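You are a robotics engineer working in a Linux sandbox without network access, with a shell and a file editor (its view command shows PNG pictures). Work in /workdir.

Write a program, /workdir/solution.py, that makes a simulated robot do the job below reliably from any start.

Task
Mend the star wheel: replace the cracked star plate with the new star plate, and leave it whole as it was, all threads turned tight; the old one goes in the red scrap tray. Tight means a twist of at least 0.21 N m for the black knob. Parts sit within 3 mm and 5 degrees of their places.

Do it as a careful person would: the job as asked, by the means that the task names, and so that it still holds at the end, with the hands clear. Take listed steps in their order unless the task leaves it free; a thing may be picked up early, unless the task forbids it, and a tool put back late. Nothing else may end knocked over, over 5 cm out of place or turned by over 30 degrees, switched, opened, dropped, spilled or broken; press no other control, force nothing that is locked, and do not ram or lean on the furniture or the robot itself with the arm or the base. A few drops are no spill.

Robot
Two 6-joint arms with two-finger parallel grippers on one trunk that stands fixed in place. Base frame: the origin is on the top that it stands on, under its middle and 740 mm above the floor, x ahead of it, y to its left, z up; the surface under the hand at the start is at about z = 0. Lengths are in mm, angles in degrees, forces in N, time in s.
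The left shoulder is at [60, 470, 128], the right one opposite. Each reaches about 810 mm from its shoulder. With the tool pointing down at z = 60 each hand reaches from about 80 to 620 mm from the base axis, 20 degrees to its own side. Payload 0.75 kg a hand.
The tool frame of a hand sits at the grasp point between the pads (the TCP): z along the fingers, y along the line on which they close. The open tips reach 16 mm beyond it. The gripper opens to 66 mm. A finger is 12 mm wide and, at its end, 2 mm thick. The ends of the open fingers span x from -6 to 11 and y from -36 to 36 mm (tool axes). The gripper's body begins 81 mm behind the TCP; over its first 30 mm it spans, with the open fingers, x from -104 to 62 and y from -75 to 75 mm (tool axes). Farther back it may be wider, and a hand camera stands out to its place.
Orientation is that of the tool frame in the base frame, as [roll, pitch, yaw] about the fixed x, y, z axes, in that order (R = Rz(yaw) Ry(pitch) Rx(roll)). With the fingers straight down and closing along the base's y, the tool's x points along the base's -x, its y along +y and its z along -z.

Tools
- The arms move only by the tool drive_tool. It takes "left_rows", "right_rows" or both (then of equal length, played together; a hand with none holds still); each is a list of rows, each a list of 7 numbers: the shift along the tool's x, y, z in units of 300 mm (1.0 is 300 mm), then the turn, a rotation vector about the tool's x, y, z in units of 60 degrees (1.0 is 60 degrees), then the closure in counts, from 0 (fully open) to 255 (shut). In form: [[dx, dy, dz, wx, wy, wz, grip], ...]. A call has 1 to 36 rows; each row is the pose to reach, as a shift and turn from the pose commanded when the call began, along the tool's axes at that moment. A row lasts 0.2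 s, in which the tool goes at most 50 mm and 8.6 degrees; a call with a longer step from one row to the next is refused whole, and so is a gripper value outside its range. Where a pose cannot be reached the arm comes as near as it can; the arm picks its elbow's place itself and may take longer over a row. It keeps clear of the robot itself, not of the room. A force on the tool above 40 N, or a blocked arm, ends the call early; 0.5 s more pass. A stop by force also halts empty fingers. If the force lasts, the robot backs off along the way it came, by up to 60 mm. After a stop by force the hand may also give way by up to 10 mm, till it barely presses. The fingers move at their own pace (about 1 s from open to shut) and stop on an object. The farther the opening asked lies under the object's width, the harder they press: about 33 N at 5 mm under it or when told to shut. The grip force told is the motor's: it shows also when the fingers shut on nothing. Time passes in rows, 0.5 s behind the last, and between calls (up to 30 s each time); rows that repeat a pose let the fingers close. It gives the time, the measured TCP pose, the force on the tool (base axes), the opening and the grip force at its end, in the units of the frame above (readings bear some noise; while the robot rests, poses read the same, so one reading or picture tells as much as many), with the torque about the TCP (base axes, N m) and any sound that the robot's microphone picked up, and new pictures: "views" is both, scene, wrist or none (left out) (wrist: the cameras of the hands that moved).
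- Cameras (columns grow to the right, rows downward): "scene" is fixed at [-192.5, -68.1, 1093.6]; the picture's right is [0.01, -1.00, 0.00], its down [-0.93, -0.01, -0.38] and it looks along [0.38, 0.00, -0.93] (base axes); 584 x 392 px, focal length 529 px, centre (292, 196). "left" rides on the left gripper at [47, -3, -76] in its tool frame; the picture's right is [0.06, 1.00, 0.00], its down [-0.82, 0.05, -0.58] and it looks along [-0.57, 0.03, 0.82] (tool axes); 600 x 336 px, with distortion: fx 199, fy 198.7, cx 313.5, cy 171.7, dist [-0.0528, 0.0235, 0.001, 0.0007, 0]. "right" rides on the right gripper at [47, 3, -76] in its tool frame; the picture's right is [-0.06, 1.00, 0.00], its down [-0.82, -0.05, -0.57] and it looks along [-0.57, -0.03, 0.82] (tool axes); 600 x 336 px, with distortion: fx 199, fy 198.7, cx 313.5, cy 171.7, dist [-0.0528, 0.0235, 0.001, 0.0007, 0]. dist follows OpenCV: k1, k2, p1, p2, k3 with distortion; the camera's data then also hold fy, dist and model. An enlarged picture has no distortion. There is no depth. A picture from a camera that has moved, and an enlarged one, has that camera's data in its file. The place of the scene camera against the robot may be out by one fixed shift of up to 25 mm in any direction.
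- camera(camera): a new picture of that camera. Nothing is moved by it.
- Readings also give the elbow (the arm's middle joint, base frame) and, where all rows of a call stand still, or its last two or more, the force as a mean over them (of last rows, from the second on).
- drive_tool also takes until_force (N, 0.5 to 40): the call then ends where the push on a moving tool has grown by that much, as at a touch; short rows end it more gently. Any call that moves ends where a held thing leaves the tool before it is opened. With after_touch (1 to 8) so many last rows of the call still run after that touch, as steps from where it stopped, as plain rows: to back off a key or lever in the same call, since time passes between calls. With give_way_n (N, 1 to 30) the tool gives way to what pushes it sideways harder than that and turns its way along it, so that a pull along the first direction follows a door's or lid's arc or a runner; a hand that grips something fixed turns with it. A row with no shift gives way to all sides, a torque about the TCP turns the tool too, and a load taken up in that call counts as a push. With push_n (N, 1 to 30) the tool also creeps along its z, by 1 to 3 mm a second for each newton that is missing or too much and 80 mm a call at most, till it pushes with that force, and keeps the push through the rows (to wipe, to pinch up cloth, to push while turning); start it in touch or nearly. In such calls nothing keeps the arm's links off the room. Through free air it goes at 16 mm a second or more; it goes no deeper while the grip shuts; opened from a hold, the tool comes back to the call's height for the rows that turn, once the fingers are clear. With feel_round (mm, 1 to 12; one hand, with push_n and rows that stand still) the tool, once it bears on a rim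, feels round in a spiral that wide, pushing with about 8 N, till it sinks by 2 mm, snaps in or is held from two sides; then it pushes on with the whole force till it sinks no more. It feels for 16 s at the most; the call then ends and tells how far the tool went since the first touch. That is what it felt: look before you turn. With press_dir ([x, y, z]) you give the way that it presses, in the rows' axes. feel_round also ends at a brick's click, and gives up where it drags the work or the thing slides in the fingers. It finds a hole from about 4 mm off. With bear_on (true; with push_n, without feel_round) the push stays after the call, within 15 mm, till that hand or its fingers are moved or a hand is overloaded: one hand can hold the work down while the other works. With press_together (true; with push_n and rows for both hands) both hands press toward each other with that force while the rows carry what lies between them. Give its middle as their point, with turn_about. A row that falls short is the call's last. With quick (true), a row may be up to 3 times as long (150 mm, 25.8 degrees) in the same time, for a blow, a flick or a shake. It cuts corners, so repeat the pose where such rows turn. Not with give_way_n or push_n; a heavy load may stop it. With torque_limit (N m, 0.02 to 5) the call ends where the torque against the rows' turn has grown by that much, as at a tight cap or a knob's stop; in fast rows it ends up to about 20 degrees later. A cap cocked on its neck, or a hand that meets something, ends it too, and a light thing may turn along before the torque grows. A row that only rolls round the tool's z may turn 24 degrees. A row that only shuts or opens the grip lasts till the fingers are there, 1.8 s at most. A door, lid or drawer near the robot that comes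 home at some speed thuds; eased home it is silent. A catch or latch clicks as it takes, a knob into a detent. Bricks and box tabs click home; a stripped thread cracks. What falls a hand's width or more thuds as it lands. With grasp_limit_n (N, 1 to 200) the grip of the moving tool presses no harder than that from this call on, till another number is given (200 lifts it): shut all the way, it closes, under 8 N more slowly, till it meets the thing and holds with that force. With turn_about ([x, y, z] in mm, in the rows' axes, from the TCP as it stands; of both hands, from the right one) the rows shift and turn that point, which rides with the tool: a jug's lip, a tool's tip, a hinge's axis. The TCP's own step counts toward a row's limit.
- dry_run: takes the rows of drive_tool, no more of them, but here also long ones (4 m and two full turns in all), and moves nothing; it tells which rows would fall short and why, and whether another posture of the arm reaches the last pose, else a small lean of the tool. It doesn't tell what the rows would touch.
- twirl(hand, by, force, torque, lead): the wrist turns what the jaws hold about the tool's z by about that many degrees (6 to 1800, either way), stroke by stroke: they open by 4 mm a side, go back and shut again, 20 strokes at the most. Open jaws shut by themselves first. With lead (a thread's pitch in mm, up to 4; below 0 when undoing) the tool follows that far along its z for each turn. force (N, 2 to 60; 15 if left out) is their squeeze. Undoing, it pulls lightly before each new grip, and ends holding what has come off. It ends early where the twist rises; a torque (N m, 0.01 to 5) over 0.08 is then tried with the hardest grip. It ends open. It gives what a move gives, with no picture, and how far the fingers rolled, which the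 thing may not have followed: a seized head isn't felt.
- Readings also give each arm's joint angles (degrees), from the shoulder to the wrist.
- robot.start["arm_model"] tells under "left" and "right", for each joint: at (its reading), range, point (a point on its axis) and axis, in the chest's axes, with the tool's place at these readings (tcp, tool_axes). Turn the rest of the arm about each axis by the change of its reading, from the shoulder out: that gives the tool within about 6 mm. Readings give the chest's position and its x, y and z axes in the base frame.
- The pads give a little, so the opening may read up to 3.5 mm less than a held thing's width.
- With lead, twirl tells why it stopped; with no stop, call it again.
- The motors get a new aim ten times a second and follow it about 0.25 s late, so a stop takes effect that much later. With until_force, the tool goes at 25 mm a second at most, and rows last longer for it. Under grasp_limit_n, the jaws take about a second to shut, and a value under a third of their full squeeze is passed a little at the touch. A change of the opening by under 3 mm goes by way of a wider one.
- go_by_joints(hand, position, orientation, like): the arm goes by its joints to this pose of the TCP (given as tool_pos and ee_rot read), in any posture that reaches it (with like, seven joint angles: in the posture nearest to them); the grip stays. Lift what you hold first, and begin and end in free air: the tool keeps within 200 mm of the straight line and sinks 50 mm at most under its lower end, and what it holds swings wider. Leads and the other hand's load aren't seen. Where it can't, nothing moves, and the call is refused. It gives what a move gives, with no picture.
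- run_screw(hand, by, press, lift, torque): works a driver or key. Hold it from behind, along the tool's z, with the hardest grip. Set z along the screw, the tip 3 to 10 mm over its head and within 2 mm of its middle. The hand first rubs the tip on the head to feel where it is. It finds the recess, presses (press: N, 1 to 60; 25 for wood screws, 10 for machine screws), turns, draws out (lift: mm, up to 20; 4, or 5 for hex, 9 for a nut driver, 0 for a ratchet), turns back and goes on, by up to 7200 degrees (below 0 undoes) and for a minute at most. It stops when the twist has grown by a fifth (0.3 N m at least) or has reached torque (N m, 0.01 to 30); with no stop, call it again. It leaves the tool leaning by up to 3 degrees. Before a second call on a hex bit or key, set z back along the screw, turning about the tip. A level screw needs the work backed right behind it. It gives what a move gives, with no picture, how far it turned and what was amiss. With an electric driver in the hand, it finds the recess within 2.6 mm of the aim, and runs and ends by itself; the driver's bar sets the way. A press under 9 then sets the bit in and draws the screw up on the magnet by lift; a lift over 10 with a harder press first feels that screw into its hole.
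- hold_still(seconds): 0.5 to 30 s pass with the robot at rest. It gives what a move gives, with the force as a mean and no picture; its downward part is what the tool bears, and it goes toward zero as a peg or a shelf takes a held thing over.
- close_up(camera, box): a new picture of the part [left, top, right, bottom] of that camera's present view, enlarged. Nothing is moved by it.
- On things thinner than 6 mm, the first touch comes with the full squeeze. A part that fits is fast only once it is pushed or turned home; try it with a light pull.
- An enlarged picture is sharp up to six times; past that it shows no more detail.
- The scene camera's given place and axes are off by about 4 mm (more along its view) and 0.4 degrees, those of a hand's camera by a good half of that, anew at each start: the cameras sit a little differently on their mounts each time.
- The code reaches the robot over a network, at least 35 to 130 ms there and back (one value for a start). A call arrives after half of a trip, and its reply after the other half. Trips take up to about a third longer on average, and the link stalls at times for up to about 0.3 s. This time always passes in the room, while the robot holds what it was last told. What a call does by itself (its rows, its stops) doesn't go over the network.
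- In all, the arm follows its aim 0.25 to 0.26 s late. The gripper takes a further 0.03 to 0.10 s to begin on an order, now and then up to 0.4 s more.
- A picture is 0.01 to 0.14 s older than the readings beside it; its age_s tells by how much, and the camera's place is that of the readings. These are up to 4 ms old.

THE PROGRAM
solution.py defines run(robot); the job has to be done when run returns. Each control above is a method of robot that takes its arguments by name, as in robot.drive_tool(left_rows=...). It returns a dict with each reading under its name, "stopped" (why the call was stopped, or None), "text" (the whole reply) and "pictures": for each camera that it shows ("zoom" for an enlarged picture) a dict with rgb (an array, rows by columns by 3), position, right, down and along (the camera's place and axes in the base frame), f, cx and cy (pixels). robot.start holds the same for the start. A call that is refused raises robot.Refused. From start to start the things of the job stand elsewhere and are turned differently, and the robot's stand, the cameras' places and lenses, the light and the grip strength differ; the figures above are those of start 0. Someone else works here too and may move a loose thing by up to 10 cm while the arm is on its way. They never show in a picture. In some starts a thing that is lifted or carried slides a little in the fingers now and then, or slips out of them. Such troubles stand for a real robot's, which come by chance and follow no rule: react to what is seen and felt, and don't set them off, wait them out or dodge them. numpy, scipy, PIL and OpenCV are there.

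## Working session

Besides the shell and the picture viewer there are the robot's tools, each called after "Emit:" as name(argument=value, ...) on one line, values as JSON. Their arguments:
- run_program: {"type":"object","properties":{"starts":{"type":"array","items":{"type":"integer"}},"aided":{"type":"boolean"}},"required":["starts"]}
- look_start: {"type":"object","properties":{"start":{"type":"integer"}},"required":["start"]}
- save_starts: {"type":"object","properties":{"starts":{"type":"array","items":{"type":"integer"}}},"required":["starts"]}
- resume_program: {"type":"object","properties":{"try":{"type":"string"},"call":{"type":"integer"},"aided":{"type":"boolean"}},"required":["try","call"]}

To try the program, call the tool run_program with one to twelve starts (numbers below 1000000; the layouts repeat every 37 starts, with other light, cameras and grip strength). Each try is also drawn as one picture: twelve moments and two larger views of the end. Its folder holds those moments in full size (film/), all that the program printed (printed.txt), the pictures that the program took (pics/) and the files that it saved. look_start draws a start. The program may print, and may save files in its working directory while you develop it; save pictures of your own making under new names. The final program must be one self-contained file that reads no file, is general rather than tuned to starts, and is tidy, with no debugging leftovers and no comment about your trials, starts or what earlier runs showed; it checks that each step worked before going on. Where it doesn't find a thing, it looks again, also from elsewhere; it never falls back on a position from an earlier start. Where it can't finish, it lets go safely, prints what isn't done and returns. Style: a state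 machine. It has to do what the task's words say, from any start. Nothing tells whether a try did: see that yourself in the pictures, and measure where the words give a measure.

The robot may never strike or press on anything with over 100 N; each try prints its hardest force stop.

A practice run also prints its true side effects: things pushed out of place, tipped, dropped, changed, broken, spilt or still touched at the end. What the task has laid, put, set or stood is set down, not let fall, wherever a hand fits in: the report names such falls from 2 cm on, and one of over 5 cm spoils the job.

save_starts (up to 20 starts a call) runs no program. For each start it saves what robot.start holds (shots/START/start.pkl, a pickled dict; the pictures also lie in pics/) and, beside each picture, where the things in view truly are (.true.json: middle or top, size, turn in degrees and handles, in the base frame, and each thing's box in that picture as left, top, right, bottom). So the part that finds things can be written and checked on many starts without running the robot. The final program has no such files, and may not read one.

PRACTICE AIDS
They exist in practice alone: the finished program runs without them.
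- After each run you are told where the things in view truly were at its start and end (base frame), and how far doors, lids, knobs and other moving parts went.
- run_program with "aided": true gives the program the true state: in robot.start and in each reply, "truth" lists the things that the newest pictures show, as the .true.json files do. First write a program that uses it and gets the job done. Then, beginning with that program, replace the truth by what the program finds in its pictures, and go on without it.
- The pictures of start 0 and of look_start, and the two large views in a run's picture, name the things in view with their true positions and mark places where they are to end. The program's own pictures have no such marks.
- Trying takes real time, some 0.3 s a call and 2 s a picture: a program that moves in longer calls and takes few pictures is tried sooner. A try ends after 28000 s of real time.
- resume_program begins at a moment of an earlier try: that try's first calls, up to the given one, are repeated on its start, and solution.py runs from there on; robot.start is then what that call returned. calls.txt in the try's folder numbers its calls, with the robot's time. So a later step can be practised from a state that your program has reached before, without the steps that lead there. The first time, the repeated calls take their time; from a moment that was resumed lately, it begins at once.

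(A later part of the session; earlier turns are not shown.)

```bash
cd /workdir && cat src/4_table.py src/5_arm.py
```

```text
# ---------------------------------------------------------------------------
# The table, seen as a plan
# ---------------------------------------------------------------------------

CELL = 2.0
PLAN = np.stack(np.meshgrid(np.arange(-100, 560, CELL), np.arange(-760, 760, CELL)), -1)
TRAY_HALF, TRAY_RIM, TRAY_FLOOR = 105.0, 28.0, 4.0


def is_blue(rgb):
    return (rgb[..., 2] > 1.9 * rgb[..., 0]) & (rgb[..., 2] > 1.15 * rgb[..., 1]) & (rgb[..., 2] > 60)


def is_red(rgb):
    return (rgb[..., 0] > 1.5 * rgb[..., 1]) & (rgb[..., 0] > 1.35 * rgb[..., 2]) & (rgb[..., 0] > 50)


def distance_from(xy):
    return np.linalg.norm(PLAN - np.asarray(xy)[:2], axis=-1)


def room_in(mask):
    """How far each cell lies from the nearest one outside mask."""
    return CELL * ndimage.distance_transform_edt(mask)


def peak(scores):
    return PLAN.reshape(-1, 2)[scores.argmax()], float(scores.max())


def unwarp(view, points):
    """The colours that the view gives to a grid of points, and which of them it shows from above."""
    pixels, rays = view.project(points), points - view.camera[:3, 3]
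    steep = np.hypot(rays[..., 0], rays[..., 1]) < -1.5 * rays[..., 2]
    return sample(view.rgb, pixels), ndimage.binary_erosion(view.shows(pixels) & steep, iterations=3)


def plan(view, z):
    return unwarp(view, np.dstack([PLAN, np.full(PLAN.shape[:2], z)]))


def correlate(layer, stamp):
    return cv2.filter2D(layer.astype(np.float32), -1, stamp.astype(np.float32), borderType=cv2.BORDER_CONSTANT)


@functools.cache
def plate_stamp(yaw):
    """The edge field of a plate that is turned by yaw, as a plan."""
    half = int(PLATE_RADIUS / CELL) + 1
    points, normals = (part @ upright((0, 0), 0, yaw)[:2, :2].T for part in OUTLINE)
    stamp = np.zeros((2 * half + 1, 2 * half + 1, 2))
    np.add.at(stamp, tuple(np.round(points / CELL).astype(int).T[::-1] + half), doubled(normals) / len(points))
    return stamp


def match_plate(view, around, span, coarse=1):
    """The best match of a star plate in the plane of the pose around, and within span of it."""
    line = np.arange(-span - PLATE_RADIUS, span + PLATE_RADIUS, CELL)
    cells = np.stack(np.meshgrid(line, line, [PLATE_THICK]), -1)[:, :, 0]
    image, seen = unwarp(view, apply(around, cells))
    field = edge_field(image, coarse, 1 / coarse) * seen[..., None]
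    within, matches = np.abs(cells).max(2) <= span, []
    for yaw in range(0, 60, 3 * coarse):
        scores = within * sum(correlate(field[..., k], plate_stamp(yaw)[..., k]) for k in (0, 1))
        matches.append((around @ upright(cells.reshape(-1, 3)[scores.argmax()], 0, yaw), float(scores.max())))
    return best_of(matches)


def match_blobs(view, z):
    """For each cell, how fully edges close round it at the distance of a small part's outline."""
    image, seen = plan(view, z)
    field, sides = edge_field(image, 0.8, 1.5) * seen[..., None], []
    for way in map(toward, range(0, 360, 45)):
        facing = cv2.GaussianBlur(np.maximum(field @ doubled(way[None])[0], 0), (0, 0), 1.0)
        inner, outer = (np.round(12 + radius / CELL * way).astype(int).tolist() for radius in (7, 20))
        sides.append(cv2.dilate(facing, cv2.line(np.zeros((25, 25), np.uint8), inner, outer, 1), borderValue=0))
    return np.sort(sides, axis=0)[:3].mean(0)


def fit_blue_plate(view, xy, z):
    """The pose of the blue plate near xy in a view whose own pose may be well out. Gives what fit gives."""
    stencil = copy.copy(view)
    stencil.rgb = np.dstack([is_blue(view.rgb) * np.float32(100)] * 3)
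    shape, spread, fits = plate_shape(holes=False, faces=False), (20, 20, 20, 6, 6, 10), []
    for level in z + np.arange(-24, 25, 8):
        T, _ = match_plate(stencil, upright(xy, level), 100)
        T, _ = fit([stencil], shape, T, spread, (10, 10, 8, 6, 4, 3, 2))
        fits.append(fit([view], shape, T, spread, (2, 1.5, 1.5)))
    return best_of(fits)


def knobs_aligned(view, plate):
    """The plate's pose, turned by one tooth if that puts its holes under the black knobs."""
    tops = np.array([circle(10, PLATE_THICK + 22, 20, stud)[0] for stud in STUDS])
    return min((plate, turned(plate, 60)), key=lambda T: is_blue(sample(view.rgb, view.project(apply(T, tops)))).mean())


def holes_are_odd(view, plate):
    """Whether the plate's holes lie one tooth on from where its pose has them."""
    even, odd = (slide(view, holes_shape, turned(plate, yaw), 1, 0.5)[1] for yaw in (0, 60))
    return odd > even


def match_tray(views):
    """The pose of the square that fits the red in the views best, and the share of it that is seen red."""
    evidence = np.zeros(PLAN.shape[:2])
    for view in views:
        image, seen = plan(view, TRAY_RIM)
        evidence += seen * np.where(is_red(image), 1, -1)
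    line = np.arange(-150, 151, CELL)
    cells, matches = np.stack(np.meshgrid(line, line), -1), []
    for yaw in range(-45, 45, 3):
        stamp = np.abs(cells @ upright((0, 0), 0, yaw)[:2, :2]).max(2) <= TRAY_HALF
        xy, score = peak(correlate(np.sign(evidence), stamp / stamp.sum()))
        matches.append((upright(xy, TRAY_FLOOR, yaw), score))
    return best_of(matches)


def plain_cells(view):
    """The cells in which the view shows nothing but table, and all that it shows."""
    image, shown = plan(view, 0)
    if not shown.any():
        return shown, shown
    shade = cv2.GaussianBlur(image, (0, 0), 1.0) / (np.median(image[shown], axis=0) + 1)
    slope = np.hypot(*np.gradient(shade, CELL, axis=(0, 1))).max(2)
    return shown & (slope < 0.009) & (shade.min(2) > 0.6), shown


class Table:
    """The part of the table that is bare before any part is laid on it."""

    def __init__(self, views, low_things):
        bare = np.any([room_in(plain_cells(view)[0]) > 8 for view in views], axis=0)
        self.bare = room_in(room_in(bare) < 25) < 30
        low = np.any([self.bare] + [distance_from(xy) < radius for xy, radius in low_things], axis=0)
        self.elbow_room = room_in(low).astype(np.float32)  # the distance from all that may be tall

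    def room_at(self, points):
        return sample(self.elbow_room, (points[None, :, :2] - PLAN[0, 0]) / CELL)[0]

    def detour(self, poses, shoulder):
        """A pose by way of which the hand keeps farther from tall things than on these."""
        start, end = poses[0][:3, 3], poses[-1][:3, 3]

        def cost(via):
            way = np.vstack([np.linspace(start, via[:3, 3], 15), np.linspace(via[:3, 3], end, 15)])
            cramped = np.maximum(140 - self.room_at(way), 0) + 3 * np.maximum(160 - np.hypot(*(way[:, :2] - shoulder).T), 0)
            return np.linalg.norm(np.diff(way, axis=0), axis=1) @ (1 + (cramped[1:] / 40) ** 2)

        return min((pose((-back, 0, 0)) @ T for T in poses for back in range(0, 121, 30)), key=cost)


# ---------------------------------------------------------------------------
# Arms
# ---------------------------------------------------------------------------


class Setback(Exception):
    """A step did not work out."""


class Chain:
    """The kinematics of one arm's six moving joints."""

    MOVING = [0, 1, 3, 4, 5, 6]

    def __init__(self, model, chest):
        self.rest = np.array(model["at"])[self.MOVING]
        self.limits = np.array(model["range"])[self.MOVING]
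        self.points = np.array(model["point"])[self.MOVING] + chest
        axes = np.array(model["axis"])[self.MOVING]
        self.axes = axes / np.linalg.norm(axes, axis=1)[:, None]
        turn = Rotation.from_matrix(np.array(model["tool_axes"]).T).as_rotvec(degrees=True)
        self.tool = pose(np.array(model["tcp"]) + chest, turn)

    def forward(self, joints):
        """The tool's pose, and its step (as in nudged) for a degree of each joint."""
        T, axes, points = np.eye(4), [], []
        for axis, point, angle in zip(self.axes, self.points, joints - self.rest):
            axes.append(T[:3, :3] @ axis)
            points.append(apply(T, point))
            T = T @ pose(point, axis * angle) @ pose(-point)
        T, axes = T @ self.tool, np.array(axes)
        return T, np.vstack([np.radians(np.cross(axes, T[:3, 3] - np.array(points))).T, axes.T])

    def solve(self, target, joints):
        """The joint angles near the given ones that reach target, or None."""
        joints = np.array(joints, float)
        for _ in range(25):
            T, jacobian = self.forward(joints)
            step = np.linalg.lstsq(jacobian, gap(T, target), rcond=None)[0]
            joints += step / max(1.0, np.abs(step).max() / 25)
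            if np.abs(step).max() < 0.01:
                return joints
        return None


class Arm:
    """One arm. Its poses are true ones: the readings, put right by what its camera saw."""

    PLAY = np.array([0.22, 0.7, 0.45, 0.17, 0.17, 0.22])  # how far friction lets each joint trail
    TRAVEL = 165.0  # at this height the hand and its load pass over the wheel

    def __init__(self, robot, side):
        self.robot, self.side = robot, side
        self.chain = Chain(robot.start["arm_model"][side], np.array(robot.start["chest position"]))
        self.shoulder = self.chain.points[1, :2]
        self.lens = robot.start["pictures"][side]
        self.table = None
        self.closure = 0
        self.lead = np.zeros(6)  # how far each joint's aim lies ahead of it
        self.offsets = np.zeros(6)  # true joint angles less the readings
        self.joints = None
        self.note(robot.start)
        self.mount = inverse(self.read) @ camera_pose(self.lens)

    # -- readings

    def note(self, reply, aimed=None):
        self.read = pose(reply[self.side + "_tool_pos"])
        self.read[:3, :3] = Rotation.from_euler("xyz", reply[self.side + "_ee_rot"], degrees=True).as_matrix()
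        rounded = np.array(reply[self.side + "_joint angles"])[Chain.MOVING]
        joints = self.chain.solve(self.read, rounded)
        if joints is None or np.abs(joints - rounded).max() > 1:
            joints = rounded
        self.lead = np.zeros(6) if aimed is None else self.lead + aimed - (joints - self.joints)
        self.joints = joints
        self.width = reply[self.side + "_width"]
        self.push = reply[self.side + "_wrist_force"][2]
        self.torque = reply[self.side + "_wrist_torque"][2]

    @property
    def tool(self):
        return self.chain.forward(self.joints + self.offsets)[0]

    @property
    def holding(self):
        return self.closure == 255 and self.width > 5

    def correct(self, tool):
        """Take tool as the true pose at the present readings."""
        joints = self.chain.solve(tool, self.joints + self.offsets)
        if joints is not None:
            self.offsets = joints - self.joints

    def outward(self, xy):
        return heading(np.asarray(xy)[:2] - self.shoulder)

    def twist(self, T):
        """How far the hand is rolled from looking away from its shoulder."""
        return wrap(heading(-T[:3, 0]) - self.outward(T[:2, 3]))

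    @staticmethod
    def reach(z):
        """How far from the shoulder the hand can point down at the height z."""
        return np.sqrt(590 ** 2 - (z + 72) ** 2)

    def within_reach(self, xy, z, yaw):
        """The pose of the hand, pointing down, that comes nearest to xy."""
        out = np.clip(norm(xy[:2] - self.shoulder), 160, self.reach(z))
        return hand_down(self.shoulder + out * toward(self.outward(xy)), z, yaw)

    def vantage(self, xy, z, short=30.0, twist=0.0):
        """A pose from which the camera looks at xy."""
        yaw = self.outward(xy) + twist
        return self.within_reach(xy[:2] - short * toward(yaw), z, yaw)

    def leeway(self, T):
        """By how many degrees the joints stay from their limits, and the wrist from straight, at pose T."""
        joints = self.chain.solve(T, [-self.outward(T[:2, 3]), 10, 100, 0, 70, self.twist(T)])
        if joints is None:
            return -100.0
        return float(min(joints[4] - 15, *(joints - self.chain.limits[:, 0]), *(self.chain.limits[:, 1] - joints)))

    # -- the camera

    def look(self, at=None, across=None):
        """A picture; with at and across, an enlarged one of so many millimetres around that point."""
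        view = View(self.lens, self.tool @ self.mount)
        if across is None:
            picture = self.robot.camera(camera=self.side)["pictures"][self.side]
        else:
            whole = np.array(view.rgb.shape[1::-1])
            half = whole * np.clip(across * view.focal[1] / norm(at - view.camera[:3, 3]) / whole[1], 0.2, 0.9) / 2
            middle = np.clip(view.project(at), half, whole - half)
            box = [int(value) for value in (*(middle - half), *(middle + half))]
            picture = self.robot.close_up(camera=self.side, box=box)["pictures"]["zoom"]
        view = View(picture, view.camera)
        for cover in finger_cover(self.width):
            view.hide(apply(self.tool, cover))
        return view

    def calibrate(self):
        """Find the camera's true place on the hand from how it sees the open fingers."""
        view, shape = self.look(self.tool[:3, 3], 75), finger_shape(self.width)
        view.camera, view.hidden[:] = self.mount, 0
        start, _ = slide(view, shape, np.eye(4), 10, 0.5, blur=2.5)
        fingers, share = fit([view], shape, np.eye(4), (4, 4, 4, 0.1, 0.1, 0.25), (10, 7, 5, 3, 2, 1.5, 1.5), start)
        if share > 0.8:
            self.mount = inverse(fingers) @ self.mount
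        return share > 0.8

    # -- motion

    def in_play(self, lead):
        """The part of a lead that friction accounts for. In free air the rest is only the arm's sag."""
        return np.clip(lead, -self.PLAY, self.PLAY)

    def drive(self, rows, aimed, **options):
        rows = [[*map(float, row[:3] / 300), *map(float, row[3:] / 60), self.closure] for row in rows]
        try:
            reply = self.robot.drive_tool(**{self.side + "_rows": rows}, **options)
        except self.robot.Refused as refusal:
            raise Setback(str(refusal)) from refusal
        stopped = reply["stopped"] or ("the hand fell short" if "out of reach" in reply["text"] else None)
        self.note(reply, None if stopped else aimed)
        return stopped

    def play(self, steps, **options):
        """Move the joints' aim through these steps, each counted from the present aim."""
        aim = self.joints + self.lead
        start = inverse(self.chain.forward(aim)[0])
        rows = [gap(np.eye(4), start @ self.chain.forward(aim + step)[0]) for step in steps]
        stopped = self.drive(rows, steps[-1], **options)
        if stopped:
            raise Setback(stopped)

    def follow(self, poses, **options):
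        """Go through the poses, each joint's aim leading by its play."""
        joints, aims, lead = self.joints + self.offsets, [], self.in_play(self.lead)
        for T in poses:
            after = self.chain.solve(T, joints)
            if after is None or np.any(after < self.chain.limits[:, 0]) or np.any(after > self.chain.limits[:, 1]):
                raise Setback(f"the {self.side} hand cannot reach {np.round(T[:3, 3])}")
            lead = self.in_play(lead + 4 * (after - joints))
            joints = after
            aims.append(joints + lead)
        start = self.joints + self.offsets + self.lead
        for first in range(0, len(aims), 36):
            batch = aims[first:first + 36]
            self.play([aim - start for aim in batch], **options)
            start = batch[-1]
        self.lead = self.in_play(self.lead)

    def path(self, start, end, stride):
        """Poses along a straight line, rolling the way that the wrist's range allows."""
        roll = self.twist(end) - self.twist(start) + wrap(self.outward(end[:2, 3]) - self.outward(start[:2, 3]))
        step = gap(nudged(start, np.r_[0, 0, 0, 0, 0, roll]), end)
        count = int(np.ceil(max(1, norm(step[:3]) / stride, (abs(roll) + norm(step[3:])) / 6)))
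        shares = np.arange(1, count + 1) / count
        return [nudged(nudged(start, np.r_[0, 0, 0, 0, 0, roll * s]), step * s) for s in shares]

    def move(self, *targets, stride=30.0, **options):
        poses = [self.tool]
        for target in targets:
            poses += self.path(poses[-1], target, stride)
        self.follow(poses[1:], **options)

    def travel(self, target):
        """Go to target by way of a height that is clear of the work, and around tall things."""
        over = []
        if norm(gap(self.tool, target)[:2]) > 8 or abs(self.twist(target) - self.twist(self.tool)) > 10:
            over = [self.within_reach(T[:2, 3], max(T[2, 3], self.TRAVEL), heading(-T[:3, 0]))
                    for T in (self.tool, target)]
            if self.table and norm(gap(*over)[:2]) > 150:
                over.insert(1, self.table.detour(self.path(*over, 30), self.shoulder))
        self.move(*over, target)

    def park(self):
        self.travel(hand_down(self.shoulder + (220, 0), 250, 0))

    def settle(self, target, within=0.5, height=2.0, point=(0, 0, 0)):
        """Work off what friction leaves between the free hand and target, judged at a point of the tool."""
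        for _ in range(10):
            T, jacobian = self.chain.forward(self.joints + self.offsets)
            jacobian[:3] += np.radians(np.cross(jacobian[3:].T, T[:3, :3] @ point)).T
            miss = gap(T @ pose(point), target @ pose(point))
            if abs(miss[2]) > height or norm(miss[3:5]) > 0.6 + within or norm(miss[:2]) > 2.5 + within:
                step = np.linalg.solve(jacobian, miss)
            elif norm(miss[:2]) > within or abs(miss[5]) > within:
                step = np.r_[0, 0, 0, 0.8 * np.linalg.solve(jacobian[[0, 1, 5], 3:], miss[[0, 1, 5]])]
            else:
                return
            lead = self.in_play(6 * step)
            change = np.where(np.abs(step) > 0.06, step + lead - self.lead, -0.3 * self.lead)
            self.play([change / 2, change])
            self.lead = self.in_play(self.lead)
            within, height = within + 0.04, height + 0.05

    def rise(self, by):
        """The joints' step that lifts the hand by so much."""
        return np.linalg.solve(self.chain.forward(self.joints + self.offsets)[1], [0, 0, by, 0, 0, 0])

    def relax(self):
        """Stop pressing or pulling: aim at where the hand is."""
        with contextlib.suppress(Setback):  # a stop has the same effect
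            self.play([-self.lead / 2, -self.lead])

    def touch_down(self, target, above=6.0):
        """Come down in short steps from just above target till the load bears on something."""
        self.move(raised(target, above), stride=4, until_force=15)
        free, aimed = self.push, self.tool[2, 3]
        while aimed > target[2, 3] - 12:
            self.play([self.rise(-1.7)])
            aimed -= 1.7
            if self.push > free + 5 or self.tool[2, 3] > aimed + 4:
                return
        raise Setback("nothing bears the part")

    def comes_free(self):
        """Pull lightly, and tell whether what the hand holds comes along."""
        start = self.tool[2, 3]
        for _ in range(5):
            self.play([self.rise(3)])
            if self.tool[2, 3] > start + 2:
                return True
            if self.push < -15:
                break
        self.relax()
        return False

    def roll(self, by, step=22.0, sink=0.0, **options):
        """Roll the hand clockwise as seen from above. Tells whether the torque stopped it."""
        count = int(np.ceil(abs(by) / step))
        whole = np.array([0, 0, sink, 0, 0, by])
        jacobian, axes = self.chain.forward(self.joints)[1], self.read[:3, :3]
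        aimed = self.rise(-sink) + np.r_[0, 0, 0, 0, 0, by * np.sign(jacobian[3:, 5] @ axes[:, 2])]
        stopped = self.drive([whole * k / count for k in range(1, count + 1)], aimed, **options)
        if stopped and "torque" not in stopped:
            raise Setback(stopped)
        return bool(stopped)

    def jaws(self, width):
        closure = int(np.clip(round(255 * (1 - width / 66)), 0, 255))
        if closure != self.closure:
            self.closure = closure
            self.play([np.zeros(6)])
```

```bash
cd /workdir && cat src/6_parts.py src/7_scene.py
```

```text
# ---------------------------------------------------------------------------
# The parts, and how to find one that is not where it was
# ---------------------------------------------------------------------------

LOWER_SEAT, SPACER_SEAT, UPPER_SEAT, KNOB_SEAT = 50.0, 60.0, 92.0, 102.0
THREAD_START = 109.0  # a loose knob's underside rests at this height
STAND_TOP = 24.0


@dataclass(frozen=True, eq=False)
class Kind:
    shape: Callable
    radius: float
    height: float
    tilts: tuple  # those at which it can rest: 0 standing, 90 either way lying, 180 upside down
    hold: np.ndarray  # the hand's usual pose on the part
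    pinch: np.ndarray  # where the fingers' ends take it in a slanted hold
    holds_every: int  # after so many degrees about the part's axis it can be held the same way
    fits_every: int  # and after so many it fits its seat again
    opening: float
    widths: tuple  # what the gripper reads when it holds the part
    across: float | None  # how much of it an enlarged picture is to show
    spread: tuple  # how far it may be from where it is thought to lie
    spread_held: tuple  # the same in the hand

    def slanted(self, tip):
        """A hold with the hand tipped from the part's axis by so many degrees."""
        return self.pinch @ pose(turn=(0, tip, 0)) @ pose((-3.5, 0, -11.5))

    def resting(self, place, yaw, tilt):
        """The part's pose when it rests on the point place."""
        z = place[2] + (self.radius if abs(tilt) == 90 else self.height / 2)
        return upright(place, z, yaw) @ pose(turn=(0, tilt, 0)) @ pose((0, 0, -self.height / 2))

    def middle(self, T):
        return apply(T, (0, 0, self.height / 2))


PLATE = Kind(shape=plate_shape(), radius=PLATE_RADIUS, height=PLATE_THICK, tilts=(0,),
             hold=hand_down((61, 0), 18.5, 180), pinch=hand_down((64, 0), 8.5, 180),
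             holds_every=60, fits_every=120, opening=52, widths=(35, 42),
             across=None, spread=(9, 9, 4, 1, 1, 5), spread_held=(3, 3, 3, 3, 3, 3))
SPACER = Kind(shape=spacer_shape, radius=10, height=32, tilts=(0, 90, -90),
              hold=hand_down((3, 0), 22, 0), pinch=hand_down((0, 0), 19, 0),
              holds_every=30, fits_every=30, opening=36, widths=(15, 21),
              across=60, spread=(5, 5, 2, 0.5, 0.5, 5), spread_held=(3, 1, 3, 1, 3, 1))
KNOB = Kind(shape=knob_shape, radius=14, height=22, tilts=(0, 90, -90, 180),
            hold=hand_down((0, 0), 21, 0), pinch=hand_down((0, 0), 15.5, 0),
            holds_every=30, fits_every=30, opening=42, widths=(23, 31),
            across=45, spread=(3, 3, 2, 0.5, 0.5, 5), spread_held=(2, 1, 2, 1, 2, 1))


@dataclass(eq=False)
class Part:
    name: str
    kind: Kind
    pose: np.ndarray  # where it last was
    seat: np.ndarray  # its place on the wheel
    spot: np.ndarray | None = None  # the point on which it is laid aside
    grip: np.ndarray | None = None  # its pose in the hand

    @property
    def middle(self):
        return self.kind.middle(self.pose)

    @property
    def standing(self):
        return self.pose[2, 2] > 0 and lean(self.pose) < 10

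    @property
    def on_studs(self):
        return self.standing and norm(gap(self.seat, self.pose)[:2]) < 8 and self.pose[2, 3] < STUD_TOP + 8

    @property
    def seated(self):
        return self.on_studs and self.pose[2, 3] < self.seat[2, 3] + 4


def find_plate(view, xy, blue, others, top):
    """The pose of a plate near xy that is none of the others, however it leans and up to the height top."""
    for other in others:
        for pixel in view.edges(PLATE.shape, other)[1]:
            cv2.circle(view.hidden, np.round(pixel).astype(int).tolist(), 1, 1, -1)
    face = circle(50, PLATE_THICK)[0]
    for tilt in (0, 16, 27, 37, 46, 54, 62):
        rise = PLATE_RADIUS * np.sin(np.radians(tilt))
        planes = [upright(xy, z, yaw) @ pose(turn=(0, tilt, 0))
                  for yaw in np.linspace(0, 360, max(1, tilt // 3), endpoint=False)
                  for z in np.arange(0, top + 2 * rise, 12 + rise / 4)]
        matches = sorted((match_plate(view, plane, 90, coarse=2) for plane in planes), key=lambda match: -match[1])
        for T, _ in matches[:6]:
            T, share = fit([view], PLATE.shape, T, (20, 20, 20, 10, 10, 10), (8, 8, 6, 5, 4, 3, 2, 1.5, 1.5))
            pixels = view.project(apply(T, face))[None]
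            shown = view.shows(pixels)
            if share > 0.62 and shown.mean() > 0.5 and (is_blue(sample(view.rgb, pixels))[shown].mean() > 0.5) == blue:
                return T
    return None


def identify(view, kind, place):
    """The pose of a small part that rests near the point place, in whichever way."""
    def evidence(T, share):
        return (2 * share - 1) * len(view.edges(kind.shape, T)[0])

    fits = []
    for tilt in set(map(abs, kind.tilts)):
        guesses = [kind.resting(place, yaw, tilt) for yaw in range(0, 360, 12 if tilt == 90 else 360)]
        matches = sorted((slide(view, kind.shape, T, 16, 0.8, blur=2.0) for T in guesses), key=lambda match: -match[1])
        fits += [fit([view], kind.shape, T, (8, 8, 8, 3, 3, 10), (8, 6, 4, 3, 2, 2)) for T, _ in matches[:5]]
    T, share = max(fits, key=lambda found: evidence(*found))
    return T if share > 0.65 and evidence(T, share) > 18 else None


# ---------------------------------------------------------------------------
# What is known of the place, and where that leaves room for hands and parts
# ---------------------------------------------------------------------------

FINGER = np.array([(-1.4, 2, 16), (8.5, 2, 16), (-7, 4, 0), (12, 9, 0), (-12, 6, -14), (15, 15, -14), (20, 24, -30),
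                   (-20, 14, -40), (20, 40, -60), (-25, 40, -60)])  # with y counted from the pad
BODY = np.array([(-104, -25, -81), (-104, 25, -81), (-60, -75, -81), (-60, 75, -81), (0, -75, -81), (0, 75, -81),
                 (62, -75, -81), (62, 75, -81), (62, 0, -76), (-55, 0, -81), (0, 0, -81), (0, 0, -210)])
REGRIPS = {90: -54, -90: 36, 180: 180}  # for each tilt, the slanted hold with which to go on from it


class Scene:
    def __init__(self, arms, wheel, tray, new_plate, views):
        def seated(name, kind, z, places):
            seats = [wheel @ upright(xy, z) for xy in places]
            return [Part(name, kind, seat, seat) for seat in seats]

        self.arms, self.wheel, self.tray, self.stand = arms, wheel, tray, new_plate[:2, 3]
        self.cracked, = seated("cracked plate", PLATE, LOWER_SEAT, [(0, 0)])
        self.new = Part("new plate", PLATE, new_plate, self.cracked.seat, spot=new_plate[:3, 3])
        self.blue, = seated("blue plate", PLATE, UPPER_SEAT, [(0, 0)])
        self.upper = seated("spacer", SPACER, SPACER_SEAT, STUDS) + [self.blue] + seated("knob", KNOB, KNOB_SEAT, STUDS)
        self.parts = [self.new, self.cracked] + self.upper
        low_things = [(wheel[:2, 3], 150), (new_plate[:2, 3], 115), (tray[:2, 3], 170)]
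        self.table = Table(views, low_things + [(arm.shoulder, 170) for arm in arms])

    def landmark(self):
        """The shape and pose of the uppermost plate on the wheel, or else of the hub."""
        plates = [part for part in self.parts if part.kind is PLATE and part.seated]
        return (plate_shape(holes=False), plates[-1].seat) if plates else (hub_shape, self.wheel)

    def scrapped(self):
        off = apply(inverse(self.tray), self.cracked.pose[:3, 3])
        return np.abs(off[:2]).max() < TRAY_HALF - PLATE_RADIUS + 10 and off[2] < 8 and lean(self.cracked.pose) < 4

    def things(self, but):
        """All but one part, as upright cylinders: x, y, radius and top."""
        side = np.arange(-TRAY_HALF, TRAY_HALF, 15)
        rim = [apply(turned(self.tray, yaw), (along, TRAY_HALF - 2, 0)) for along in side for yaw in range(0, 360, 90)]
        things = [(*point[:2], 5, TRAY_RIM) for point in rim]
        things += [(*self.wheel[:2, 3], 72, 8), (*self.wheel[:2, 3], 48, LOWER_SEAT)]
        things += [(*apply(self.wheel, (*stud, 0))[:2], 4, STUD_TOP) for stud in STUDS]
        things += [(*self.stand, 50, STAND_TOP), (0, 0, 60, 400)]
        things += [(*arm.shoulder, 100, 400) for arm in self.arms]
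        things += [(*part.middle[:2], part.kind.radius, part.middle[2] + part.kind.height / 2)
                   for part in self.parts if part is not but]
        return np.array(things)

    def merits(self, arm, part, hands):
        """For each of the hand's poses: 0 if it has ample room there, and the less room the lower."""
        things = self.things(part)
        finger = FINGER + (0, part.kind.opening / 2, 0)
        fingers = np.vstack([finger, finger * (1, -1, 1)])

        def apart(points):
            return np.linalg.norm(points[:, None, :2] - things[:, :2], axis=2) - things[:, 2], points[:, 2:] - things[:, 3]

        def merit(hand):
            if hand[2, 2] > -0.4:
                return -1e5
            beside, above = apart(apply(hand, fingers))
            body, out = apply(hand, BODY), norm(hand[:2, 3] - arm.shoulder)
            rooms = [3 * beside[above < 1].min(), 2 * min(np.maximum(*apart(body)).min(), body[:, 2].min()) - 16,
                     self.table.room_at(body).min() + 10, 2 * arm.leeway(hand) - 10,
                     out - 160, arm.reach(hand[2, 3] + 70) - out]
            return sum(min(room - 30, 0) + 10 * min(room, 0) for room in rooms) - 0.1 * abs(arm.twist(hand))

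        return np.array([merit(hand) for hand in hands])

    def handiest(self, arm, part, T, hold, every):
        """Of the turns of the part's pose T by multiples of every, the one that suits the hold best, and its merit."""
        turns = [turned(T, yaw) for yaw in range(0, 360, every)]
        return best_of(zip(turns, self.merits(arm, part, [turn @ hold for turn in turns])))

    def placing(self, arm, part, hold, place):
        """The pose in which the part, held so, is best set down on the point place, and its merit."""
        options = []
        for tilt in part.kind.tilts:
            poses = [part.kind.resting(place, yaw, tilt) for yaw in range(0, 360, 15)]
            merits = self.merits(arm, part, [T @ hold for T in poses]) - 3 * abs(tilt)
            if tilt and merits.max() > -1e5:
                merits += self.merits(arm, part, [T @ part.kind.slanted(REGRIPS[tilt]) for T in poses])
            options += zip(poses, merits)
        return best_of(options)

    def choose_hold(self, arm, part):
        """The part's pose, turned about its axis to suit the hand, and the hand's pose on it."""
        kind, options = part.kind, []
        if part.standing:
            T, merit = self.handiest(arm, part, part.pose, kind.hold, kind.fits_every if part.on_studs else kind.holds_every)
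            if part.on_studs or merit > -150:
                return T, kind.hold
            options.append(((T, kind.hold), merit + 100))
        lying = kind is not PLATE and lean(part.pose) > 30
        ends = [part.pose] + [part.pose @ pose((0, 0, kind.height), (0, 180, 0))] * (lying and kind is SPACER)
        for tip in range(-162, 181, 18):
            hold = kind.slanted(tip)
            T, merit = best_of(self.handiest(arm, part, end, hold, 180 if lying else kind.holds_every) for end in ends)
            if merit > -1e5:
                options.append(((T, hold), merit + self.placing(arm, part, hold, part.spot)[1]))
        return best_of(options)[0]

    def free_spot(self, part, arms, roomy=False):
        """A bare point of the table that the arms reach, with room for the part and the fingers."""
        free = self.table.bare.copy()
        for other in self.parts:
            for place in (other.middle, other.spot):
                if other is not part and place is not None:
                    free &= distance_from(place) > other.kind.radius
        out, from_wheel = distance_from(arms[0].shoulder), distance_from(self.wheel[:2, 3])
        behind_wheel = PLAN[..., 0] - self.wheel[0, 3]
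        rooms = [3 * (room_in(free) - max(40, part.kind.radius + 12)), out - (280 if roomy else 185), from_wheel - 220,
                 self.table.elbow_room - 60, behind_wheel - 40, 260 - behind_wheel]
        rooms += [10 * (arm.reach(60) - distance_from(arm.shoulder)) for arm in arms]
        merit = sum(10 * np.minimum(room, 0) for room in rooms) + np.minimum(self.table.elbow_room, 130)
        merit += 2 * roomy * np.minimum(room_in(free), 120) - 0.4 * out - 0.2 * from_wheel - 1e5 * ~free
        return np.r_[peak(merit)[0], 0.0]
```

```bash
cd /workdir && sed -n 1,330p src/8_job.py
```

```text
# ---------------------------------------------------------------------------
# The state machine
# ---------------------------------------------------------------------------

SWING = 158.0  # a stroke rolls the hand from this twist on one side to the same on the other
STROKE_TRAVEL = 1.25 * 2 * SWING / 360
TIGHT = 0.42  # N m as read: the 0.21 asked for, with a margin for the wrist's friction
PATIENCE = 24  # fresh starts and setbacks allowed for one task


@dataclass
class Task:
    part: Part
    arm: Arm
    goal: str
    hold: np.ndarray | None = None
    troubles: int = 0

    def __str__(self):
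        return f"{self.part.name} to the {self.goal}"


class Job:
    def __init__(self, robot):
        self.arms = [Arm(robot, "right"), Arm(robot, "left")]
        self.wheel = self.scene = None
        self.tasks = []
        self.trouble = "too many attempts"

    def run(self):
        state = self.prepare
        while state:
            try:
                state = state()
            except Setback as setback:
                self.trouble = str(setback)
                state = self.recover

    @property
    def task(self):
        return self.tasks[0]

    @property
    def part(self):
        return self.task.part

    # -- states: getting to know the place

    def prepare(self):
        for arm in sorted(self.arms, key=lambda arm: abs(arm.tool[1, 3])):
            arm.park()
        for arm in self.arms:
            for yaw in (0, 40, -40):
                arm.move(hand_down(arm.shoulder + (220, 0), 130, yaw))
                if arm.calibrate():
                    break
        return self.find_wheel

    def find_wheel(self):
        """Find the wheel's place, and with it what is amiss in each joint's reading."""
        sightings = []
        for arm in self.arms:
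            sightings += self.sight_blue_plate(arm)
            arm.park()

        def misses(unknown):
            top, offsets = upright(unknown[:2], UPPER_SEAT, unknown[2]), unknown[3:].reshape(2, 6)
            terms = [(offsets / (1.5, 1, 1, 3, 3, 3)).ravel()]
            for arm, joints, in_hand in sightings:
                plate = arm.chain.forward(joints + offsets[self.arms.index(arm)])[0] @ in_hand
                plate = turned(plate, 60 * round((unknown[2] - heading(plate[:3, 0])) / 60))
                terms.append(gap(top, plate) / (0.7, 0.7, 0.7, 0.3, 0.3, 0.3))
            return np.concatenate(terms)

        arm, joints, in_hand = sightings[0]
        first = arm.chain.forward(joints)[0] @ in_hand
        start = np.r_[first[:2, 3], wrap(heading(first[:3, 0]), 120), np.zeros(12)]
        best = optimize.least_squares(misses, start, loss="soft_l1").x
        self.wheel = upright(best[:2], 0, best[2])
        for arm, offsets in zip(self.arms, best[3:].reshape(2, 6)):
            arm.offsets = offsets
        return self.survey

    def survey(self):
        """Find the tray, the new plate and room to lay parts down, and draw up the tasks."""
        views, centre = [], self.wheel[:2, 3]
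        for shift in (0, 40):
            for arm in self.arms:
                for lookout in self.lookouts(arm):
                    arm.travel(pose((shift, 0, 0)) @ lookout)
                    views.append(arm.look())
                arm.park()
            tray, red = match_tray(views)
            plates = [match_plate(view, upright(view.camera[:2, 3], STAND_TOP), 280) for view in views]
            new, score = best_of((T, score * (norm(T[:2, 3] - centre) > 130)) for T, score in plates)
            if red > 0.7 and score > 0.4:
                break
        else:
            raise Setback("the new plate or the tray is not to be seen")
        scene = self.scene = Scene(self.arms, self.wheel, tray, new, views)
        fitter, scrapper = self.nearest_arm(new[:2, 3]), self.nearest_arm(tray[:2, 3])
        for arm in self.arms:
            arm.table = scene.table
        for part in sorted(scene.upper, key=lambda part: -part.kind.radius):
            part.spot = scene.free_spot(part, [fitter])
        self.tasks = [Task(part, fitter, "table") for part in reversed(scene.upper)]
        self.tasks += [Task(scene.cracked, scrapper, "tray")]
        self.tasks += [Task(part, fitter, "wheel") for part in [scene.new] + scene.upper]
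        return self.begin_task

    # -- states: taking a part

    def begin_task(self):
        task, part = self.task, self.part
        task.troubles += 1
        if task.troubles > PATIENCE:
            return self.give_up
        arm = self.arm_for(part.middle)
        usual = part.standing and arm is task.arm
        if task.goal == "tray" and arm is task.arm:
            part.spot = self.scene.tray[:3, 3]
        elif arm is not task.arm or not (usual or part.kind is PLATE):
            part.spot = self.scene.free_spot(part, [task.arm, arm], roomy=True)
        part.pose, task.hold = self.scene.choose_hold(arm, part)
        return self.check_spot if task.goal == "table" or not usual else self.take

    def check_spot(self):
        """Make sure that nothing has come to lie where the part is to be laid."""
        arm, part, table = self.arm, self.part, self.scene.table
        for _ in range(4):
            if part.spot[2] > 0:
                break
            arm.travel(arm.vantage(part.spot, 220, 20))
            plain, shown = plain_cells(arm.look())
            taken = shown & ~plain & (distance_from(part.spot) < part.kind.radius + 12)
            taken &= distance_from(part.middle) > part.kind.radius + 20
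            if taken.sum() < 25:
                break
            table.bare &= room_in(~taken) > 15
            part.spot = self.scene.free_spot(part, [self.task.arm, arm], roomy=not part.standing)
        return self.take

    def take(self):
        self.arm.jaws(self.part.kind.opening)
        return self.approach_knob if self.part.kind is KNOB and self.part.on_studs else self.pick

    def approach_knob(self):
        self.arm.travel(raised(self.on_knob(0), 42))
        self.measure_knob()
        screwing = self.task.goal == "wheel" and self.part.pose[2, 3] < THREAD_START - 1
        self.arm.travel(raised(self.on_knob(SWING if screwing else -SWING), 26))
        return self.screw if screwing else self.unscrew

    def unscrew(self):
        arm, knob = self.arm, self.part
        for _ in range(12):
            self.clasp_knob(-SWING)
            arm.roll(arm.twist(arm.tool) - SWING, sink=-STROKE_TRAVEL)
            knob.pose = raised(knob.pose, min(STROKE_TRAVEL, THREAD_START - knob.pose[2, 3]))
            if knob.pose[2, 3] > THREAD_START - 0.6 and arm.comes_free():
                return self.lift
            self.swing_back(-SWING)
        raise Setback("the knob does not come off")

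    def pick(self):
        arm, part, kind, hold = self.arm, self.part, self.part.kind, self.task.hold
        if kind is PLATE and self.task.goal == "wheel" and arm is self.task.arm and part.pose[2, 3] < 30:
            seat, _ = self.scene.handiest(arm, part, part.seat, kind.hold, kind.fits_every)
            arm.travel(at_height(seat @ kind.hold, STUD_TOP + 40))
            self.sight_wheel()

        def short_by(distance):
            return part.pose @ hold @ pose((0, 0, -distance))

        if hold is not kind.hold:
            clear = kind.height
        elif kind is SPACER and part.on_studs:
            clear = STUD_TOP + 26 - short_by(0)[2, 3]
        else:
            clear = kind.height + 26 - hold[2, 3]
        arm.travel(short_by(clear + 39))
        if not self.sight_part(part.pose, 12):
            return self.search
        arm.move(short_by(clear), stride=15)
        arm.settle(short_by(clear), 1.5, 3)
        if not self.sight_part(part.pose, 4):
            return self.search
        odd = kind is PLATE and not part.seated and holes_are_odd(arm.look(), part.pose)
        tips_near_table = hold is not kind.hold or (kind is PLATE and part.pose[2, 3] < 12)
        target = raised(short_by(0), 1.0 if tips_near_table else 0.0)
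        arm.move(raised(target, 1), stride=5, until_force=18)
        arm.settle(target, 0.6, 1.0 if kind is PLATE or tips_near_table else 1.8)
        part.pose = turned(part.pose, 60 * odd)
        self.shut()
        return self.lift

    def lift(self):
        arm, part = self.arm, self.part
        clear = STUD_TOP + 12 if part.on_studs else part.pose[2, 3] + 25
        height = clear - part.pose[2, 3] + part.kind.radius * norm(part.pose[:2, 2])
        arm.move(at_height(arm.tool, min(arm.tool[2, 3] + height, arm.TRAVEL + 40)), stride=5, until_force=28)
        self.sight_load()
        if arm is self.task.arm and self.task.goal == "tray":
            return self.scrap
        return self.mount if arm is self.task.arm and self.task.goal == "wheel" and self.well_held() else self.lay

    # -- states: putting it in its place

    def lay(self):
        part = self.part
        self.set_down(part.spot)
        if not self.sight_part(part.pose, 8):
            return self.search
        return self.end_task if self.task.goal == "table" and part.standing else self.begin_task

    def scrap(self):
        self.sight_tray()
        self.set_down(self.scene.tray[:3, 3])
        return self.check_tray

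    def check_tray(self):
        self.sight_tray()
        self.arm.travel(self.arm.vantage(self.part.middle, 170))
        if not self.sight_part(self.part.pose, 12):
            return self.search
        return self.end_task if self.scene.scrapped() else self.begin_task

    def mount(self):
        arm, part, kind = self.arm, self.part, self.part.kind
        if kind is KNOB:
            seat = upright(part.seat[:2, 3], KNOB_SEAT)
            seat = turned(seat, SWING - arm.twist(seat @ inverse(part.grip)))
        else:
            seat, _ = self.scene.handiest(arm, part, part.seat, inverse(part.grip), kind.fits_every)

        def hand(z, shift=(0, 0)):
            return pose((*shift, 0)) @ at_height(seat, z) @ inverse(part.grip)

        arm.travel(hand(STUD_TOP + 16))
        for shift in [(0, 0), (0, 0)] + [1.5 * toward(angle) for angle in (0, 180, 90, 270)]:
            arm.settle(hand(STUD_TOP + 14), 1.5, 3)
            self.sight_load()
            if not self.well_held():
                return self.lay
            if kind is not PLATE:
                self.sight_wheel()
            arm.move(hand(STUD_TOP + 5, shift))
            arm.settle(hand(STUD_TOP + 5, shift), 0.35, point=part.grip[:3, 3])
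            if self.start_thread(hand(THREAD_START, shift)) if kind is KNOB else self.enter(hand(STUD_TOP - 6, shift)):
                break
            arm.move(hand(STUD_TOP + 14), stride=5)
        else:
            raise Setback(f"the {part.name} does not go onto the studs")
        if kind is KNOB:
            part.pose = at_height(part.seat, THREAD_START - STROKE_TRAVEL)
            self.swing_back(SWING)
            return self.screw
        arm.touch_down(hand(seat[2, 3]))
        part.pose = seat
        self.let_go(STUD_TOP + 40 - arm.tool[2, 3])
        return self.check_seat

    def check_seat(self):
        part = self.part
        if not self.sight_part(part.seat, 4):
            return self.search
        off = gap(part.seat, part.pose)
        if norm(off[:3]) > 3 or norm(off[3:]) > 3:
            raise Setback(f"the {part.name} is not seated")
        return self.end_task

    def screw(self):
        arm, knob = self.arm, self.part
        for _ in range(14):
            self.clasp_knob(SWING)
            left = knob.pose[2, 3] - KNOB_SEAT
            step, limit = (22, 0.25) if left > STROKE_TRAVEL + 0.4 else (9, 0.16)
            tight = arm.roll(arm.twist(arm.tool) + SWING, step, torque_limit=limit) and self.tighten()
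            knob.pose = raised(knob.pose, -np.clip(left, 0, STROKE_TRAVEL))
            if tight:
                self.let_go(28)
                self.measure_knob()
                if knob.pose[2, 3] < KNOB_SEAT + 1.2:
                    return self.end_task
                break
            self.swing_back(SWING)
        self.trouble = "the knob does not go home"
        self.task.troubles += PATIENCE // 4
        self.swing_back(-SWING)
        return self.unscrew if self.task.troubles <= PATIENCE else self.give_up

    def end_task(self):
        done = self.tasks.pop(0)
        if self.tasks:
            return self.begin_task
        if done.goal == "tray":
            return self.finish
        self.tasks = [Task(self.scene.cracked, self.nearest_arm(self.scene.tray[:2, 3]), "tray")]
        self.arm_for(self.scene.tray[:2, 3])
        return self.check_tray

    def finish(self):
        self.arm.park()
        print("The star wheel is mended, and the cracked plate is in the scrap tray.")

    # -- states: when something has gone wrong

    def recover(self):
        if not self.tasks or self.task.troubles > PATIENCE:
            return self.give_up
        self.task.troubles += 1
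        arm, part = self.arm, self.part
        arm.relax()
        if part.grip is not None:
            part.pose = arm.tool @ part.grip
            if arm.holding and arm.comes_free():
                return self.lift if self.task.troubles % 4 else self.unload
        self.let_go(np.clip(150 - arm.tool[2, 3], 5, 60))
        return self.search

    def unload(self):
        """Set the part down by feel, to take it anew."""
        self.put_aside()
        return self.search

    def search(self):
        """Look for the part farther and farther from where it last was."""
        part = self.part
        for twist in (0, 70):
```

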